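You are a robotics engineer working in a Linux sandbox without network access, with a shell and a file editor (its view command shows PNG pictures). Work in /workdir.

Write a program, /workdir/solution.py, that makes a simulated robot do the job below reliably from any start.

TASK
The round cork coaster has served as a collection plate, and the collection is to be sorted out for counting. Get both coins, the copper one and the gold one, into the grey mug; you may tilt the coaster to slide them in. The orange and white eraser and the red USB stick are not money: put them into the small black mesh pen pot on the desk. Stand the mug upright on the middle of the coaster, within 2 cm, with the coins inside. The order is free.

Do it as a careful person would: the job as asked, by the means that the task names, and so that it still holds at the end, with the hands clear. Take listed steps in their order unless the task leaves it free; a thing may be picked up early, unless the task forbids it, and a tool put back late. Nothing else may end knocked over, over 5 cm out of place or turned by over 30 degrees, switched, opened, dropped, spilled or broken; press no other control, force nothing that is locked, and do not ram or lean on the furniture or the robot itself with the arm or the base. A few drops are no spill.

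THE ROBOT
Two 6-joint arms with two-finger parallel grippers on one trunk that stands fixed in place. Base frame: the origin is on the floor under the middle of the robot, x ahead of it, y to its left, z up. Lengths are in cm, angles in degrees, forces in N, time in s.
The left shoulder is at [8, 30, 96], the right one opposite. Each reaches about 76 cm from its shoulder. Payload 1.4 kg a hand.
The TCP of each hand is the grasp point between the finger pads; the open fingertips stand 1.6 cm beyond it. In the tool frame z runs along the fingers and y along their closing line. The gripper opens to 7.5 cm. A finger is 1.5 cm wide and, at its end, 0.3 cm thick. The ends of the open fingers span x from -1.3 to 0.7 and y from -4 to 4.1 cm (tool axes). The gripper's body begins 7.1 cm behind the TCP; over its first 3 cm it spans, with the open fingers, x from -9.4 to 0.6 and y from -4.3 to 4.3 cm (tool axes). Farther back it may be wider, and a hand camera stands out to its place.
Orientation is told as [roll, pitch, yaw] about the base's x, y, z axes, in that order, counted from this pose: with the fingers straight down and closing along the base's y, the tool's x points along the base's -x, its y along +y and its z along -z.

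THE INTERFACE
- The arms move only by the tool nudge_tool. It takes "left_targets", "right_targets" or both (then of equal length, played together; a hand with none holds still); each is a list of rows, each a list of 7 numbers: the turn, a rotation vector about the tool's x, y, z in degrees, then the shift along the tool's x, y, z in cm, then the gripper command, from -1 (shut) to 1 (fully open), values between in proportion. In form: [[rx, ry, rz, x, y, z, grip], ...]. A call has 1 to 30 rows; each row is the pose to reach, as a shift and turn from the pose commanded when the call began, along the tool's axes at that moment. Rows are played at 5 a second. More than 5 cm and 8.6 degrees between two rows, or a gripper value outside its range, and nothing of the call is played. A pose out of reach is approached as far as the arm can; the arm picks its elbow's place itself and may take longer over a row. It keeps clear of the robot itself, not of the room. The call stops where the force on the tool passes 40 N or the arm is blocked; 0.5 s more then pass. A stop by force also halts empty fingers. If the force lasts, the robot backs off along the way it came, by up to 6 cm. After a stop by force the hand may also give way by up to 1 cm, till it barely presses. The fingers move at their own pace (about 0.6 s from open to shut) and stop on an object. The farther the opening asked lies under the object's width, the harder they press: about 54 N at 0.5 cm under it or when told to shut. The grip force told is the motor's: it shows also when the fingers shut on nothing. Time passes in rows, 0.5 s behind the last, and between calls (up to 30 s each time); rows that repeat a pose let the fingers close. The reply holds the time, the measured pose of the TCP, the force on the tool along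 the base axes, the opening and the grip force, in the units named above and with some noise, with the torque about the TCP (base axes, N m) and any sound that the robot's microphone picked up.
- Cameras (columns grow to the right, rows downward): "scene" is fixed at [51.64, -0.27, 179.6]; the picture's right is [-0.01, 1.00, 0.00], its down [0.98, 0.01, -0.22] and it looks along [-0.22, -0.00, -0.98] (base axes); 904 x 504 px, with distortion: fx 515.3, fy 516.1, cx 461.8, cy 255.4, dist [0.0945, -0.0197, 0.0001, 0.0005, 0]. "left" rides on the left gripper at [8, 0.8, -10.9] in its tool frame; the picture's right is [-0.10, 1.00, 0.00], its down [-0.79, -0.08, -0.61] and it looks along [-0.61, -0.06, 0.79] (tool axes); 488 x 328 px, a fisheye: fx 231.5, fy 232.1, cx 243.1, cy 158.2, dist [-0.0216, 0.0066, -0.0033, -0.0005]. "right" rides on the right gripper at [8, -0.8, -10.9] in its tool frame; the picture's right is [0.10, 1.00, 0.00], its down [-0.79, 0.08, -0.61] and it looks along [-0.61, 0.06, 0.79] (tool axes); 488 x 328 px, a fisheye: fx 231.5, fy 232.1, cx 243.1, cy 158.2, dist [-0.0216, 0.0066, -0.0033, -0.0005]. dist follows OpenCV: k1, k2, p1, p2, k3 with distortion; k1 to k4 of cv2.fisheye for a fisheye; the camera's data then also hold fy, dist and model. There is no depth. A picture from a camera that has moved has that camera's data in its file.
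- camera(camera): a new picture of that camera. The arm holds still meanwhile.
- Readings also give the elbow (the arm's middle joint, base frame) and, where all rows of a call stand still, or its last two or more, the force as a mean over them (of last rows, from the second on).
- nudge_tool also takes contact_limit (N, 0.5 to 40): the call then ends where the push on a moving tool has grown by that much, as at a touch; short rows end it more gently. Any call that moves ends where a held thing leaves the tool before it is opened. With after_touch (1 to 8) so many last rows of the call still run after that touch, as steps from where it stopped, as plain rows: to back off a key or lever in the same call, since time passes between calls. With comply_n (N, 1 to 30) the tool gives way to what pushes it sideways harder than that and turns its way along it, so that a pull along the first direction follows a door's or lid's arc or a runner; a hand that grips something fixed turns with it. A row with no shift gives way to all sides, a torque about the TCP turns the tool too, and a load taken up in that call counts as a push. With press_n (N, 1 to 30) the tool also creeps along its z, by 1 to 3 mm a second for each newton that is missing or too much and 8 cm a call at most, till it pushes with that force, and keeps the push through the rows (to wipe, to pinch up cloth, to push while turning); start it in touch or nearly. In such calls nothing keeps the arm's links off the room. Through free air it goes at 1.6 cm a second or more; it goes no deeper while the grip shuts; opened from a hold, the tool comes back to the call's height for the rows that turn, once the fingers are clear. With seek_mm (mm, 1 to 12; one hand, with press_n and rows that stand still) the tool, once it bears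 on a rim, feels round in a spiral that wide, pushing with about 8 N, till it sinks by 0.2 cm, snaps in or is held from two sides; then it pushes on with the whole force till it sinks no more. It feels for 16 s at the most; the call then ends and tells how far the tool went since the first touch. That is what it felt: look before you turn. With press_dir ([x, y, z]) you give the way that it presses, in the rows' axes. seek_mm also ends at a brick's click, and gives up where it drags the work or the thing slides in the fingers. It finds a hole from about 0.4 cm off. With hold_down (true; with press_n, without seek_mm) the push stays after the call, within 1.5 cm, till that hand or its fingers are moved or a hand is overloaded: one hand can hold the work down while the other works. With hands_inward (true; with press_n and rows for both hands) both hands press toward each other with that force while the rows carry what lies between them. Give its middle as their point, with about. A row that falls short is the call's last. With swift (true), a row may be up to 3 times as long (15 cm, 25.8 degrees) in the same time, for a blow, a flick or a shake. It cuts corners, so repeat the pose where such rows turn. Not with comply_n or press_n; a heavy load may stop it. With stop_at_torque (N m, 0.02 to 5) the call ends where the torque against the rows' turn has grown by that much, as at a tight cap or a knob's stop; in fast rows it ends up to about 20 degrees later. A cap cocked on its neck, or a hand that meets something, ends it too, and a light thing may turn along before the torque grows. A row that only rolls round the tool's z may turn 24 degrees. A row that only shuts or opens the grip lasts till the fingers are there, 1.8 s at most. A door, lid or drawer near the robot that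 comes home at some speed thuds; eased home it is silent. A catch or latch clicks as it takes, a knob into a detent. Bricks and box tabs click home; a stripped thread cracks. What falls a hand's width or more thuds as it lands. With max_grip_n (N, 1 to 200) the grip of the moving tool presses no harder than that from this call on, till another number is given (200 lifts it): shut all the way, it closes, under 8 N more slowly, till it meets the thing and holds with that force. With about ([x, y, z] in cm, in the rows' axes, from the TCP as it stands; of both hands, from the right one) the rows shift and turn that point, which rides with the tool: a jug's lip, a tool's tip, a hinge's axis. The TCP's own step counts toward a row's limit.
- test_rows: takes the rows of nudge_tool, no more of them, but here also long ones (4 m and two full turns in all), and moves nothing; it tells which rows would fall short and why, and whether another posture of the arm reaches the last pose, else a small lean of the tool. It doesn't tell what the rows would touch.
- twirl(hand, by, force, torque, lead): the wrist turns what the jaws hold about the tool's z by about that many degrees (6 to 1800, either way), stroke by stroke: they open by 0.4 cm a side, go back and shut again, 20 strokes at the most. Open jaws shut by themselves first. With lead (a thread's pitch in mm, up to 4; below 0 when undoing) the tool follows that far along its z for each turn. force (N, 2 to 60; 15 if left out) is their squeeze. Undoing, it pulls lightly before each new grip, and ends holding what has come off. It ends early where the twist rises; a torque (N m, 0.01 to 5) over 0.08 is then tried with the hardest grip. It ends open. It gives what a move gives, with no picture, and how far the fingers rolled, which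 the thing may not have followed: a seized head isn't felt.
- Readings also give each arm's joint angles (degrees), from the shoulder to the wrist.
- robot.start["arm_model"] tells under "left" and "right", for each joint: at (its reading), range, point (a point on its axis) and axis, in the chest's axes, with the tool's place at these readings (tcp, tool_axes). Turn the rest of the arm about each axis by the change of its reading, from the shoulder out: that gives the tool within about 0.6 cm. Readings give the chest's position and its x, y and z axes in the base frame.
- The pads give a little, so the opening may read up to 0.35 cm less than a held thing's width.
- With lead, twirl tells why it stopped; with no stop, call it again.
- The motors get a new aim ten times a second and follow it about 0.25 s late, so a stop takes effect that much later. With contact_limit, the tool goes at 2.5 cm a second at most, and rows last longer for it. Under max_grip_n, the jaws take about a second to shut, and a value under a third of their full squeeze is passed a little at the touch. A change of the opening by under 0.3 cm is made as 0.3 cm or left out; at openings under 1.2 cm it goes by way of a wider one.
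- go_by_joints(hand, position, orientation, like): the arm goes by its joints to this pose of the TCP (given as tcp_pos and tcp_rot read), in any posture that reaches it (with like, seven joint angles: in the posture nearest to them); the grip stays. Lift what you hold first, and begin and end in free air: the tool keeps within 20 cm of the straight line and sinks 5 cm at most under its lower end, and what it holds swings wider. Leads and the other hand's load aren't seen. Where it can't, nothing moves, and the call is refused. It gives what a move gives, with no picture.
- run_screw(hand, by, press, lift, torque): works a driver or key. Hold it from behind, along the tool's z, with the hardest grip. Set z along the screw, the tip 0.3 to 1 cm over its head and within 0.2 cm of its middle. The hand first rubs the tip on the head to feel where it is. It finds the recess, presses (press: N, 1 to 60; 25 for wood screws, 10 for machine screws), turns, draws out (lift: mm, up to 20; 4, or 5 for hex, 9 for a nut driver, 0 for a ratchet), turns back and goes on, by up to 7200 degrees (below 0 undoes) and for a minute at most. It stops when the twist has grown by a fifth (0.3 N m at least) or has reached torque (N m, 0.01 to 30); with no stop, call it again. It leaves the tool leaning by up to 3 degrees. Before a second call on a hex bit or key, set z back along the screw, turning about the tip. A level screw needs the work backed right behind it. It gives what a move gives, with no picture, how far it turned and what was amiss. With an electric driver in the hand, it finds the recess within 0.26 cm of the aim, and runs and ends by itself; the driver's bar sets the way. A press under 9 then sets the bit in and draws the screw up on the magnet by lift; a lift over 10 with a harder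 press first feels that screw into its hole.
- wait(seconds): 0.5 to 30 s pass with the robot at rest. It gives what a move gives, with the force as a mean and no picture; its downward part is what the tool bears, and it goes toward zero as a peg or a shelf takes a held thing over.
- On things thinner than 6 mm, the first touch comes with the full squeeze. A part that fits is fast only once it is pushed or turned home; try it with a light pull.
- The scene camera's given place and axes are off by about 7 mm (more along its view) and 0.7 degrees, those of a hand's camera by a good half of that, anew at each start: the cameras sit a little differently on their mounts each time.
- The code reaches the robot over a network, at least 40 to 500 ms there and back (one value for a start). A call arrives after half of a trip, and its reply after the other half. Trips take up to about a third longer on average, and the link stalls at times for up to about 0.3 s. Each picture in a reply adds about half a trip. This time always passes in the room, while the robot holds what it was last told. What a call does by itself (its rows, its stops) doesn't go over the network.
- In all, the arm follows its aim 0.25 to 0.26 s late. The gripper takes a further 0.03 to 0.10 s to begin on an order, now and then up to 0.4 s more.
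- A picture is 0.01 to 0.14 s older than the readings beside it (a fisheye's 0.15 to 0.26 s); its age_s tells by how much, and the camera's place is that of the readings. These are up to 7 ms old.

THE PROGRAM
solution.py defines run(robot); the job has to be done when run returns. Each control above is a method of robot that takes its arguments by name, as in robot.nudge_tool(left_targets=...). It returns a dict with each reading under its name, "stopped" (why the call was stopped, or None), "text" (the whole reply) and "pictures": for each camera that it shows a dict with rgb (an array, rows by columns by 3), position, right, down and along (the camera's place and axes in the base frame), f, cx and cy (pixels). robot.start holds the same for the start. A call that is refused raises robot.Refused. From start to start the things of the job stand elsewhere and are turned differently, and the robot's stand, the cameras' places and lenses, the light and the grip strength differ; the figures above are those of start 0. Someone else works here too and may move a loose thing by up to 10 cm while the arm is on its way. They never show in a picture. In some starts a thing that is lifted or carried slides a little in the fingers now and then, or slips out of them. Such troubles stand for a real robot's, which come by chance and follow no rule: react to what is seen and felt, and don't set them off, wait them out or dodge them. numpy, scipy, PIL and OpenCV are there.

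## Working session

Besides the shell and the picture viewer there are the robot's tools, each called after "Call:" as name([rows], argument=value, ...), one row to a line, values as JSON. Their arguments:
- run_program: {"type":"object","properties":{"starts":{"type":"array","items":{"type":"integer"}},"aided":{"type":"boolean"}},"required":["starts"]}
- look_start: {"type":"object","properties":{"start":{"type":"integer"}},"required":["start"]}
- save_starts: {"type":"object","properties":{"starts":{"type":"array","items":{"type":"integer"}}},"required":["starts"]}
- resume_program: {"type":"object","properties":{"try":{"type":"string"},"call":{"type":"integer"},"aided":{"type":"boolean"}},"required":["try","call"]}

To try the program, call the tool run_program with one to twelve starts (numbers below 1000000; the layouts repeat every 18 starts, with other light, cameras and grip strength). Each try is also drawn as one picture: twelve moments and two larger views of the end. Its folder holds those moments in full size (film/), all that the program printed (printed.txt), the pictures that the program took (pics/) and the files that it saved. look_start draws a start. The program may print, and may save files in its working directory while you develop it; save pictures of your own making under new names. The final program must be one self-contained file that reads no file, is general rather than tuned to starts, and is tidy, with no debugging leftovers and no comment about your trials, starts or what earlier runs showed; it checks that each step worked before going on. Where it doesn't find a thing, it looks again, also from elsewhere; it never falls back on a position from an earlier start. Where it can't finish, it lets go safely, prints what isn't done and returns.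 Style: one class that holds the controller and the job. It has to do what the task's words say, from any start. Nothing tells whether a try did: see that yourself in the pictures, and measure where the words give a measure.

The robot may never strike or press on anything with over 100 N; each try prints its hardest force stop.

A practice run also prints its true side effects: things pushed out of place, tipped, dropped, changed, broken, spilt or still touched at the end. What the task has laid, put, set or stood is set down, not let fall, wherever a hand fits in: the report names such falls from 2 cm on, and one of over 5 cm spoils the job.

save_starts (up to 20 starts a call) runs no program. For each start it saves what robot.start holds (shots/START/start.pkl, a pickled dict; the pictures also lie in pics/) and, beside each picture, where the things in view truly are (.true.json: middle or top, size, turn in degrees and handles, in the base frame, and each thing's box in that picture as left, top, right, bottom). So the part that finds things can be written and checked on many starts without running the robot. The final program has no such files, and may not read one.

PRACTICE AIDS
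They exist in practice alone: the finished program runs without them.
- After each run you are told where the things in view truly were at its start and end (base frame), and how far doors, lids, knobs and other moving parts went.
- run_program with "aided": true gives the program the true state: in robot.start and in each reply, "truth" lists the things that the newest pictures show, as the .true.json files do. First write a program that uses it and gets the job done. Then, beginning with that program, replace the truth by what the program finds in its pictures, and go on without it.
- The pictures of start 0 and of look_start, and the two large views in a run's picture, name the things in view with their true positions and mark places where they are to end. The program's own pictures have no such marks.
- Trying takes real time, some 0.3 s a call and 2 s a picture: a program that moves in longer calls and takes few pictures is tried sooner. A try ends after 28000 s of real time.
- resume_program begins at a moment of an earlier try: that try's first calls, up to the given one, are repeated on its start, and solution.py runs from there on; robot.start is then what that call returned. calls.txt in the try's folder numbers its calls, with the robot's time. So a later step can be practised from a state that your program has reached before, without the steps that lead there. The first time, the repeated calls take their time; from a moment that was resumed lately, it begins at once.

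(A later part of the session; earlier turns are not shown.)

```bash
            found = find_bar(view, name, centre, reach or usual)
            if found:
                self.places[name], self.yaws[name] = found
            return found is not None
        if name == "coaster" and "mug" in self.places and not (self.held and self.held["name"] == "mug"):
            view = dict(view, clear=view["clear"].copy())
            hide(view, cylinder(self.places["mug"], MUG_RADIUS + 0.2, MUG_HEIGHT))
        floor = self.floor_under(self.places["mug"]) if "mug" in self.places else DESK
        found = find_round_thing(view, name, centre, reach or usual, floor)
        if found is None:
            return False
        self.places[name], error = found
        if camera in HANDS:
            self.tilt[camera] = turn([*error[:2], 0]) @ self.tilt[camera]
            self.shift[camera][2] += error[2]
        if name == "mug":
            scores = handle_scores(corrected(view, error), self.places[name])
            if scores.max() > 0.07 or name not in self.yaws:
                self.yaws[name] = 10.0 * scores.argmax()
        return True

    def spot_coins(self, view, centre, reach):
        """Notes the coins that a hand's view shows round a place."""
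        view = dict(view, **posed(view["unposed"], *self.pose(view["camera"])))
        score, points = coin_scores(view, centre, reach, self.floor_under(centre))
        score[np.linalg.norm((points - centre)[..., :2], axis=-1) > reach] = 0
        return peaks(score, points, 0.4, 1.6 * COIN_RADIUS)

    def stray_coins(self, view):
        """Coin-like spots on the desk that weren't there at first."""
        score, points = coin_scores(view, WORK_MIDDLE, WORK_REACH, DESK)
        now, before = (blurred(log_colours(v["rgb"]), 1.5) for v in (view, self.first_view))
        change = np.abs(now - before - np.median(now - before, axis=(0, 1))).max(-1)
        change = np.where(self.first_view["clear"] > 0, change, 0.1).astype(np.float32)
        score *= np.clip(cv2.blur(sample(change, project(view, points)), (9, 9)) / 0.14, 0, 1)
        for name in ("mug", "pen pot", "coaster"):
            if name in self.places:
                score[np.linalg.norm((points - self.places[name])[..., :2], axis=-1) < 4.4] = 0
        return peaks(score, points, 0.45, 2 * COIN_RADIUS)

    def views_round(self):
        """Views of the desk: first with the arms parked, then with one arm after another standing elsewhere."""
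        for hand in HANDS:
            self.park(hand)
        yield self.view("scene")
        for hand in HANDS[::-1]:
            inward = 1 if hand == "right" else -1
            base = self.arms[hand]["points"][0]
            for way, reach in ((50, 32), (25, 48), (0, 26), (-30, 34))[:4 if hand == "right" else 2]:
                position = at_height(base + reach * unit(inward * way), TRAVEL_HEIGHT + 2)
                self.travel(hand, position, tool_axes(inward * way, reach - 26), within=1.0)
                yield self.view("scene")
                yield self.view(hand)
            self.park(hand)

    def survey(self, *needed):
        """Finds the needed things anew, and whatever else shows in the first view, which it gives back."""
        missing, first = set(needed), None
        for view in self.views_round():
            for name in THINGS:
                if (name in missing or (first is None and name not in BARS)) and self.spot(view, name):
                    missing.discard(name)
            first = first or view
            if not missing:
                self.first_view = self.first_view or first
                return first
        raise RuntimeError(f"the {' and the '.join(sorted(missing))} can't be seen")

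    def look_again(self, hand, name):
        """Finds a thing from the hand. Failing that, the scene camera has to show that it was moved."""
        before, view = self.places[name], self.view(hand)
        if not self.spot(view, name):
            if not self.spot(self.view("scene"), name) or apart(before, self.places[name]) < 3:
                raise RuntimeError(f"the {hand} hand doesn't see the {name}")
        return view

    def level(self, hand, name):
        """Learns how a hand stands, against the vertical and against the scene camera, from a round thing."""
        if hand in self.levelled:
            return
        self.set_fingers(hand, FULL_OPEN)
        self.view(hand)
        for _ in range(3):
            plan = self.workable(self.plan_look(hand, name), f"look at the {name}")
            self.travel(hand, plan["position"], plan["tool"], within=1.0)
            self.spot(self.view("scene"), name)
            from_above = self.places[name]
            if apart(from_above, plan["position"]) < 3 and self.spot(self.view(hand), name):
                if apart(from_above, self.places[name]) < 5:
                    self.shift[hand][:2] += (from_above - self.places[name])[:2]
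                    self.places[name] = from_above
                    self.levelled.add(hand)
                    return
        raise RuntimeError(f"the {hand} hand and the scene camera don't agree about the {name}")

    # -------------------------------------------------------------- approaching and taking

    def workable(self, plan, job):
        if np.isinf(plan["cost"]):
            raise RuntimeError(f"the {plan['hand']} arm has no way to {job}")
        self.last_tool = plan["tool"]
        return plan

    def home_in(self, hand, make_plan, look, job, above=None):
        """Goes above the planned pose and looks, until the look leaves the plan standing."""
        plan = self.workable(make_plan(), job)
        for _ in range(4):
            position, tool = plan["position"], plan["tool"]
            if above:
                self.opening[hand] = plan["opening"]
                self.travel(hand, position + above * UP, tool)
            else:
                self.travel(hand, *self.column(hand, position, tool)[-1], within=0.6)
            look()
            plan = self.workable(make_plan(), job)
            if apart(position, plan["position"]) < 2 and angle_between(tool, plan["tool"]) < 16:
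                return plan
        raise RuntimeError(f"the {hand} hand finds no steady way to {job}")

    def straddle(self, hand, plan, locate, slack):
        """Sets the open fingertips down on both sides of a thing, and corrects them by what the camera then shows."""
        position, tool = plan["position"], plan["tool"]
        self.opening[hand] = plan["opening"]
        for _ in range(3):
            self.move(hand, position + 1.6 * UP, tool, within=0.2)
            self.press_down(hand)
            too_high = self.pose(hand)[0][2] - position[2]
            if too_high > 1.3:
                raise RuntimeError(f"the fingertips came down on something {too_high:.1f} cm high")
            self.shift[hand][2] -= too_high
            place = locate()
            now, now_tool = self.pose(hand)
            miss = (place - now - now_tool @ plan["aim"]) * [1, 1, 0]
            across = abs(miss @ tool[:, 1])
            if across < slack[1] and np.linalg.norm(miss) < slack[0] + across:
                return
            position = at_height(now + miss, position[2])
            self.rise(hand, 1.6)
        raise RuntimeError("the fingertips don't come to stand beside the thing")

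    def drop_into(self, hand, name, gap, look=None):
        """Brings the held thing over the mug or the pen pot, lowers it as far as it fits and lets go."""
        def make_plan():
            return self.plan_drop(hand, name, self.held["shape"], self.held["width"] + gap)

        plan = self.home_in(hand, make_plan, look or (lambda: self.look_again(hand, name)), f"reach into the {name}")
        position, tool = plan["position"], plan["tool"]
        self.move(hand, at_height(position, max(position[2] + 1, self.places[name][2] + 3.2)), tool, within=0.2)
        if not self.lower(hand, position, tool):
            raise RuntimeError(f"the hand met the rim of the {name}")
        self.release(hand, gap)
        self.rise(hand, 4)

    # -------------------------------------------------------------- the job

    def move_coin(self):
        """Takes one coin to the mug. True once both are in."""
        strays = self.stray_coins(self.survey("coaster", "mug"))
        self.coins = []
        hand = self.best_hand(lambda h: self.coin_cost(h, strays[0] if strays else self.places["coaster"]),
                              "take the coins to the mug")
        self.level(hand, "coaster")
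        self.opening[hand] = COIN_OPENING
        coin = self.coin_near(hand, strays[0]) if strays else None
        if coin is None:
            coin = self.coin_on_coaster(hand)
        if coin is None:
            return False
        self.pinch(hand, coin)
        self.drop_into(hand, "mug", 0.7)
        self.coins_in_mug += 1
        return self.coins_in_mug == 2

    def coin_cost(self, hand, place):
        return min(self.plan_pinch(hand, place)["cost"], 20) + self.plan_drop(hand, "mug", COIN_IN_HAND, 3.0)["cost"]

    def coin_near(self, hand, place):
        plan = self.workable(self.plan_pinch(hand, place), "reach the stray coin")
        self.travel(hand, *self.column(hand, plan["position"], plan["tool"])[-1], within=0.6)
        self.coins = self.spot_coins(self.view(hand), place, 3.5)
        return self.coins[0] if self.coins else None

    def coin_on_coaster(self, hand):
        """The coin on the coaster that is easiest to take. None if the coaster first had to be pulled clear."""
        views = []
        self.home_in(hand, lambda: self.plan_look(hand, "coaster"),
                     lambda: views.append(self.look_again(hand, "coaster")), "look at the coaster")
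        self.coins = self.spot_coins(views[-1], self.places["coaster"], COASTER_RADIUS)
        if not self.coins:
            raise RuntimeError("no coin is to be seen on the coaster or the desk")
        costs = [self.plan_pinch(hand, coin)["cost"] for coin in self.coins]
        if min(costs) > 2.5 and self.places["coaster"][0] < PLATE_FRONT + 8:
            return self.pull_coaster(hand)
        return self.coins[int(np.argmin(costs))]

    def pull_coaster(self, hand):
        """Draws the coaster out from under the robot's plate with the fingertips."""
        coaster, pull = self.places["coaster"], np.array([3.3, 0, 0])
        ways, yaws = choices(np.arange(-60, 61, 15), np.arange(-90, 91, 15))
        spots, tools = coaster + 3 * unit(ways), tool_axes(yaws)
        positions = spots + TIP * UP
        costs = (ways / 60) ** 2 + sum(self.pose_costs(hand, positions + shift, tools, 1.5) for shift in (0, pull))
        for coin in self.coins:
            costs += 5 * (np.linalg.norm(spots - coin, axis=1) < COIN_RADIUS + 1.5)
        plan = self.workable(self.best_of(hand, costs, tools, position=positions), "pull the coaster clear")
        self.opening[hand] = 1.5
        self.travel(hand, plan["position"] + 1.6 * UP, plan["tool"])
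        self.press_down(hand)
        self.press_down(hand, rows=12, slide=pull, force=4)
        self.rise(hand, 3)

    def pinch(self, hand, coin):
        self.places["coin"] = coin

        def locate():
            view = self.view(hand)
            if self.floor_under(coin) > DESK and self.pose(hand)[0][2] > DESK + 4:
                self.spot(view, "coaster", 6)
            found = self.spot_coins(view, self.places["coin"], 1.9)
            if found:
                self.places["coin"] = found[0]
            elif self.floor_under(coin) > DESK:
                raise RuntimeError("the coin isn't where it was")
            return self.places["coin"]

        plan = self.home_in(hand, lambda: self.plan_pinch(hand, self.places["coin"]), locate, "pinch the coin", above=3)
        self.straddle(hand, plan, locate, slack=(0.25, 0.45))
        shape = cylinder(self.places["coin"], COIN_RADIUS, 0)
        self.grasp(hand, "coin", (1.8, 2.7), 200, shape, pressing=True)
        self.rise(hand, 3)

    def place_mug(self):
        """Stands the mug on the coaster. True once the scene camera shows it on the middle."""
        self.survey("mug", "coaster")
        if apart(self.places["mug"], self.places["coaster"]) < 1.1:
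            return True

        def goal():
            return self.places["coaster"] + MUG_HEIGHT * UP

        hand = self.best_hand(lambda h: self.plan_mug_move(h, goal())["cost"], "carry the mug to the coaster")
        self.level(hand, "mug")
        self.opening[hand] = RIM_OPENING
        plan = self.home_in(hand, lambda: self.plan_mug_move(hand, goal()), lambda: self.look_again(hand, "mug"),
                            "carry the mug to the coaster")
        self.move(hand, plan["position"] + (RIM_GRIP_DEPTH + 1) * UP, plan["tool"], within=0.2)
        if not self.lower(hand, plan["position"], plan["tool"]):
            raise RuntimeError("the fingers came down on the mug")
        rim = self.places["mug"]
        self.grasp(hand, "mug", (0.1, 1.5), 200, cylinder(rim, MUG_RADIUS + 0.3, MUG_HEIGHT))
        position, tool = self.pose(hand)
        self.rise(hand, MUG_LIFT)
        swing = turn(plan["swing"] * UP)
        for _ in range(4):
            before = goal()
            self.carry(hand, goal() + swing @ (position - rim) + (MUG_LIFT - 0.4) * UP, swing @ tool)
            self.look_again(hand, "coaster")
            if apart(before, goal()) < 2:
                break
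        self.move(hand, goal() + swing @ (position - rim) + 1.5 * UP, swing @ tool, within=0.2)
        self.set_down(hand, RIM_OPENING - 0.6)
        self.places["mug"], self.yaws["mug"] = goal(), self.yaws["mug"] + plan["swing"]
        return False

    def carry(self, hand, position, tool):
        """Carries the mug low over the desk, slowly and straight."""
        way = in_rows(self.pose(hand), [(position, tool)], 3.0)
        if np.isinf(self.pose_costs(hand, *map(np.array, zip(*way)), 1.0, "carried mug", self.held["shape"])).any():
            raise RuntimeError("the mug can't be carried straight there")
        self.move(hand, position, tool, within=0.5, pace=1.2)

    def set_down(self, hand, gap):
        self.press_down(hand, rows=14)
        self.release(hand, gap)
        self.rise(hand, 4)

    def stow(self, name):
        """Puts the eraser or the USB stick into the pen pot. True once it is seen in there."""
        view = self.survey("pen pot")
        if not self.spot(view, name) or apart(self.places[name], self.places["pen pot"]) < POT_RADIUS:
            if self.in_pot(view, name):
                return True
            self.survey(name)
        bar = BARS[name]
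        load = box([-bar["length"] / 2, bar["length"] / 2], [-bar["width"] / 2, bar["width"] / 2], [TIP - 0.5])
        hand = self.best_hand(lambda h: self.plan_bar_grip(h, name)["cost"] + self.plan_drop(h, "pen pot", load, 3)["cost"],
                              f"take the {name} to the pen pot")
        self.level(hand, "mug")
        self.take_bar(hand, name)
        self.drop_into(hand, "pen pot", 0.9, look=lambda: self.check_load(self.look_again(hand, "pen pot")))
        return False

    def bar_shape(self, name, middle, yaw):
        bar = BARS[name]
        corners = box([-0.5, 0, 0.5], [-0.5, 0.5], [-0.5, 0.5]) * [bar["length"], bar["width"], bar["height"]]
        return middle + corners @ turn(yaw * UP).T

    def take_bar(self, hand, name):
        def locate():
            self.spot(self.view(hand), name, 4)
            return self.places[name]

        for above in (None, 3):
            plan = self.home_in(hand, lambda: self.plan_bar_grip(hand, name), lambda: self.look_again(hand, name),
                                f"take the {name}", above)
        by_ends = plan["width"] == BARS[name]["length"]
        self.straddle(hand, plan, locate, slack=(0.45 if by_ends else 0.9, 0.7))
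        self.grasp(hand, name, (plan["width"] - 0.6, plan["width"] + 0.8), 25,
                   self.bar_shape(name, self.places[name], self.yaws[name]))
        self.rise(hand, 3)

    def check_load(self, view):
        """Notes where the held bar now sits in the fingers, by viewing it as if the hand were where it took it."""
        name, (position, tool) = self.held["name"], self.held["pose"]
        found = find_bar(dict(posed(view["unposed"], position, tool), clear=view["past load"]), name, position, 3)
        if found and apart(found[0], position + tool @ self.held["shape"].mean(0)) < 2:
            self.held["shape"] = (self.bar_shape(name, *found) - position) @ tool

    def in_pot(self, view, name):
        """Whether a thing's colour shows inside the pen pot, if need be from a hand above it."""
        def shows(view):
            pot = self.places["pen pot"]
            rgb, seen, points = plan_view(view, pot, POT_RADIUS, DESK + 1, 0.15)
            seen &= np.linalg.norm((points - pot)[..., :2], axis=-1) < POT_RADIUS - 0.2
            area = ((colour_of(blurred(rgb, 1.5), name) > 16) & seen).sum() * 0.15 ** 2
            DEBUG.append(('area', round(area, 1)))
            return area > 1.5

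        if shows(view):
            return True
        if name not in self.dropped:
            return False
        hand = self.best_hand(lambda h: self.plan_look(h, "pen pot")["cost"], "look into the pen pot")
        views = []
        self.home_in(hand, lambda: self.plan_look(hand, "pen pot"),
                     lambda: views.append(self.look_again(hand, "pen pot")), "look into the pen pot")
        return shows(posed(views[-1]["unposed"], *self.pose(hand)))

    def put_back(self):
        """Sets whatever is held down where it was taken from."""
        if not self.held:
            return
        hand, (position, tool) = self.held["hand"], self.held["pose"]
        try:
            if self.held["name"] == "mug":
                self.carry(hand, position + (MUG_LIFT - 0.4) * UP, tool)
            else:
                self.travel(hand, position + 1.5 * UP, tool)
        finally:
            if self.held:
                self.set_down(hand, 1.5)

    def persist(self, step, tries):
        """Repeats a step till it tells that its part of the job is done."""
        self.failed_tools = []
        for _ in range(tries):
            try:
                self.put_back()
                if step():
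                    return True
            except RuntimeError as trouble:
                print(f"Setback: {trouble}.")
                if self.last_tool is not None:
                    self.failed_tools.append(self.last_tool)
                self.last_tool = None
        return False

    def prepare(self):
        """Finds everything, and levels the hand that will reach for the pen pot while the mug stands near it."""
        self.survey("coaster", "mug", "pen pot")
        self.level(self.best_hand(lambda h: self.plan_look(h, "pen pot")["cost"], "reach the pen pot"), "mug")
        return True

    def finish(self):
        for hand in HANDS:
            self.park(hand)
        return True

    def run(self):
        self.dropped = set(BARS)
        self.persist(self.prepare, 2)
        parts = {"the coins aren't both in the mug": (self.move_coin, 10),
                 "the mug isn't on the middle of the coaster": (self.place_mug, 7),
                 "the eraser isn't in the pen pot": (lambda: self.stow("eraser"), 7),
                 "the USB stick isn't in the pen pot": (lambda: self.stow("USB stick"), 7)}
        undone = [text for text, (step, tries) in parts.items() if not self.persist(step, tries)]
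        if not self.persist(self.finish, 3):
            undone.append("the hands aren't back at their places")
        print("Not done: " + "; ".join(undone) + "." if undone else "The job is done.")


def run(robot):
    Sorter(robot).run()
E
python3 - <<'E'
s=open('/workdir/src/a_head.py').read()
s=s.replace('''    return Rotation.from_euler("xyz", [roll, -lean, yaw], degrees=True).as_matrix() @ np.diag([-1.0, 1, -1])''','''    angles = np.stack(np.broadcast_arrays(roll, -lean, yaw), -1)
    return Rotation.from_euler("xyz", angles, degrees=True).as_matrix() @ np.diag([-1.0, 1, -1])''')
s=s.replace('''TRAVEL_HEIGHT = 90.0
''','''WORK_MIDDLE, WORK_REACH = np.array([45.0, -16.0, DESK]), 56

# How things are handled.
TRAVEL_HEIGHT = 90.0
COIN_OPENING, RIM_OPENING = 3.7, 3.0
RIM_GRIP_DEPTH, MUG_LIFT = 2.4, 2.6
COIN_IN_HAND = np.array([[-COIN_RADIUS, 0, TIP], [COIN_RADIUS, 0, TIP]])
''').replace('''
# The robot.''','''THINGS = ("mug", "coaster", "pen pot", *BARS)

# The robot.''').replace("MUG_RADIUS, MUG_WALL, MUG_HEIGHT, HANDLE_REACH = 3.9, 0.4, 9.5, 7.7","MUG_RADIUS, MUG_WALL, MUG_HEIGHT = 3.9, 0.4, 9.5")
open('/workdir/src/a_head.py','w').write(s)
s=open('/workdir/src/b_vision.py').read()
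s=s.replace('''def plan_view(''','''def posed(view, position, tool):
    """A hand's view, given in tool axes, for the hand at a pose."""
    return dict(view, position=position + tool @ view["position"], axes=tool @ view["axes"], pivot=position)


def plan_view(''')
s=s.replace('''    steep = sight[..., 2] > 0.22 * np.linalg.norm(sight, axis=-1)
    return sample(view["rgb"], pixels), (sample(view["clear"], pixels) > 0.99) & steep, points''','''    usable = (sight[..., 2] > 0.22 * np.linalg.norm(sight, axis=-1)) & (points[..., 0] > PLATE_FRONT - 6)
    return sample(view["rgb"], pixels), (sample(view["clear"], pixels) > 0.99) & usable, points''')
s=s.replace('''        score, rgb, seen, points = ring(whiteness, MUG_RADIUS, floor + MUG_HEIGHT, 0.15, 0.05, True)
        colour = disc_mean(saturation(rgb), seen, MUG_RADIUS / step)
        return score * np.clip((0.4 - colour) / 0.15, 0, 1), points''','''        score, _, _, points = ring(whiteness, MUG_RADIUS, floor + MUG_HEIGHT, 0.15, 0.05, True)
        return score, points''')
s=s.replace('bar, step = BARS[name], 0.1\n','bar, step = BARS[name], 0.08 if view["model"] == "fisheye" else 0.14\n')
open('/workdir/src/b_vision.py','w').write(s)
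s=open('/workdir/src/c_arm.py').read()
s=s.replace('''def resting_positions(place, floor, tools, aim, opening):
    """TCP positions that put the tool's point aim over the place''','''def resting_positions(place, floor, tools, aims, opening):
    """TCP positions that put each tool's point of aim over the place''').replace("positions = place - tools @ aim\n","positions = place - (tools @ aims[..., None])[..., 0]\n")
open('/workdir/src/c_arm.py','w').write(s)
E
cat > dev/pl.py <<'E'
import sys,pickle,time; sys.path.insert(0,'/workdir/dev')
import tr
exec(''.join(open(f'/workdir/src/{f}.py').read() for f in('a_head','b_vision','c_arm','d_job')))
class Fake:
    def __init__(s,st): s.start=st
    def camera(s,camera): return s.start
    def wait(s,seconds): return s.start
def desc(S,p):
    if np.isinf(p['cost']): return '-'
    e=Rotation.from_matrix(p['tool']@np.diag([-1.,1,-1])).as_euler('xyz',degrees=True)
    return f"{p['cost']:.1f}(y{wrapped(e[2]-S.outward(p['hand'],p['position'])):.0f} l{-e[1]:.0f}"+(f" r{e[0]:.0f}" if abs(e[0])>1 else '')+(' END' if p.get('width',0)>3 else '')+(f" s{p['swing']:.0f}" if 'swing' in p else '')+')'
def setup(s):
    S=Sorter(Fake(pickle.load(open(f'/workdir/shots/{s}/start.pkl','rb')))); P=tr.places(s)
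    S.places={'coaster':at_height(P['coaster'],75.6),'mug':at_height(P['mug'],84.5),'pen pot':at_height(P['pot'],84.8),'eraser':at_height(P['eraser'],75.6),'USB stick':at_height(P['stick'],75.4)}
    S.yaws={'mug':P['handle'],'eraser':P['eraser_yaw'],'USB stick':P['stick_yaw']+4}; S.coins=[at_height(c,75.7) for c in P['coins']]
    return S
if __name__=='__main__':
  for s in range(18):
    t0=time.time(); S=setup(s); h=S.best_hand(lambda h:S.coin_cost(h,S.places['coaster']),'')
    o=[h[0],'coins']+[desc(S,S.plan_pinch(h,c)) for c in S.coins]; p=S.plan_drop(h,'mug',COIN_IN_HAND,3.0); o+=['in',desc(S,p),'%.1f'%p['position'][2]]
    o+=['mug']+[desc(S,S.plan_mug_move(h,S.places['coaster']+9.5*UP)) for h in HANDS]
    S.places['mug']=S.places['coaster']+9.5*UP
    for n in BARS: o+=[n[:3]]+[desc(S,S.plan_bar_grip(h,n)) for h in HANDS[n!='eraser':]]
    p=S.plan_drop('right','pen pot',box([-2.7,2.7],[-.9,.9],[1.1]),2.7); o+=['pot',desc(S,p),'%.1f'%p['position'][2]]
    print(s,*o)
  print(time.time()-t0)
E
python3 dev/pl.py
```

```text
0 l coins 0.1(y-8 l-0) 0.1(y-30 l-0) in -0.9(y45 l15) 83.6 mug 1.1(y-4 l15 s-25) 1.1(y58 l22 s0) era 2.7(y-24 l40 END) 0.1(y8 l20) USB 0.2(y37 l12) pot -1.1(y0 l20) 84.0
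1 l coins 0.2(y90 l-0) 0.1(y52 l-0) in -0.9(y45 l15) 83.6 mug 1.1(y-20 l15 s-25) 1.1(y58 l22 s0) era 1.3(y73 l24 r-12) 0.5(y21 l32) USB 0.2(y35 l12) pot -1.1(y0 l20) 84.0
2 l coins 0.0(y15 l-0) 0.2(y68 l-0) in -0.9(y30 l15) 83.6 mug 0.8(y26 l22 s0) - era 0.5(y20 l36) 0.3(y-39 l28) USB 0.0(y-16 l12) pot -1.1(y-15 l20) 84.0
3 r coins 0.2(y-8 l-0) 0.7(y8 l-0) in -0.9(y-45 l15) 83.6 mug 0.9(y-5 l15 s0) 1.0(y-49 l15 s0) era 1.0(y71 l36 r-6) 0.1(y11 l12) USB 0.2(y47 l12) pot -1.1(y0 l25) 84.1
4 l coins 0.0(y38 l-0) 0.0(y38 l-0) in -0.9(y30 l15) 83.6 mug 0.8(y26 l15 s0) 0.9(y-4 l22 s0) era 0.5(y5 l32) 0.9(y-54 l36 r6) USB 0.3(y29 l16) pot -1.1(y-15 l20) 84.0
5 l coins 0.0(y38 l-0) 0.2(y105 l-0) in -0.9(y45 l15) 83.6 mug 0.9(y11 l15 s0) 1.0(y26 l22 s0) era 0.1(y26 l24) 0.1(y-38 l24) USB 0.2(y37 l12) pot -1.1(y-15 l25) 84.1
6 l coins 0.2(y-45 l-0) 0.1(y-15 l-0) in -0.9(y45 l15) 83.6 mug 1.2(y-5 l15 s-25) 1.1(y58 l22 s0) era 1.8(y7 l36 END) 0.3(y36 l20) USB 0.2(y37 l12) pot -1.1(y-15 l20) 84.0
7 l coins 0.3(y-45 l-0) 0.5(y15 l-0) in -0.9(y45 l15) 83.6 mug 0.9(y-5 l22 s0) 1.0(y11 l15 s0) era - 0.1(y-21 l20) USB 0.2(y47 l12) pot -1.1(y0 l20) 84.0
8 r coins 0.1(y-22 l-0) 0.6(y-8 l-0) in -0.9(y-30 l15) 83.6 mug 0.8(y43 l22 s0) 0.8(y-34 l22 s0) era 3.1(y-10 l40 r6 END) 0.3(y23 l28) USB 0.2(y43 l12) pot -1.1(y0 l25) 84.1
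9 r coins 1.3(y15 l-0) 0.1(y-8 l-0) in -0.9(y0 l15) 83.6 mug - 1.0(y78 l22 s0) era - 0.7(y-46 l8 r-6) USB - pot -1.1(y45 l20) 84.0
10 l coins 0.1(y0 l-0) 0.0(y30 l-0) in -0.9(y45 l15) 83.6 mug 0.9(y11 l15 s0) 1.0(y26 l22 s0) era 0.7(y-13 l36) 1.3(y-71 l32 r12) USB 0.6(y37 l16 r-6) pot -1.1(y-15 l20) 84.0
11 l coins 0.2(y75 l-0) 0.2(y-45 l-0) in -0.9(y30 l15) 83.6 mug 1.3(y-21 l15 s-25) 1.3(y26 l22 s25) era 0.1(y10 l16) 0.4(y-56 l20 r6) USB 0.2(y31 l12) pot -1.1(y-15 l20) 84.0
12 r coins 0.6(y68 l-0) 0.4(y-82 l-0) in -0.9(y-15 l15) 83.6 mug 0.8(y26 l23 s0) 0.8(y-34 l22 s0) era 0.8(y-45 l32 r6) 0.6(y71 l4 r-6) USB 0.2(y31 l12) pot -1.1(y-15 l25) 84.1
13 r coins 0.2(y-105 l-0) 0.9(y-8 l-0) in -0.9(y-45 l15) 83.6 mug 0.9(y10 l15 s0) 1.1(y58 l22 s0) era 0.3(y-38 l20) 1.1(y70 l16 r-6) USB 0.2(y37 l12) pot -1.0(y0 l25) 84.1
14 r coins 1.2(y15 l-0) - in -0.9(y-45 l15) 83.6 mug 1.1(y-5 l15 s-25) 1.2(y-34 l15 s0) era 0.2(y-25 l20) 1.4(y-82 l24 r12) USB 0.2(y43 l12) pot -1.1(y0 l25) 84.1
15 l coins 0.1(y15 l-0) 0.1(y22 l-0) in -0.9(y45 l15) 83.6 mug 0.9(y10 l15 s0) 1.0(y11 l15 s0) era 0.7(y-51 l28 r6) 0.5(y64 l8 r-6) USB 0.2(y41 l12) pot -1.1(y0 l20) 84.0
16 l coins 0.2(y105 l-0) 0.1(y-8 l-0) in -0.9(y45 l15) 83.6 mug 0.9(y-5 l15 s0) 1.1(y58 l22 s0) era 0.5(y-15 l32) 0.5(y-78 l24 r6) USB 0.2(y41 l12) pot -1.1(y-15 l20) 84.0
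17 l coins 0.0(y22 l-0) 0.0(y30 l-0) in -0.9(y45 l15) 83.6 mug 0.8(y42 l15 s0) 0.9(y10 l22 s0) era 1.7(y-11 l40 r6) 1.0(y-61 l36 r6) USB 0.2(y43 l12) pot -1.1(y-15 l25) 84.1
1.17057204246521
```

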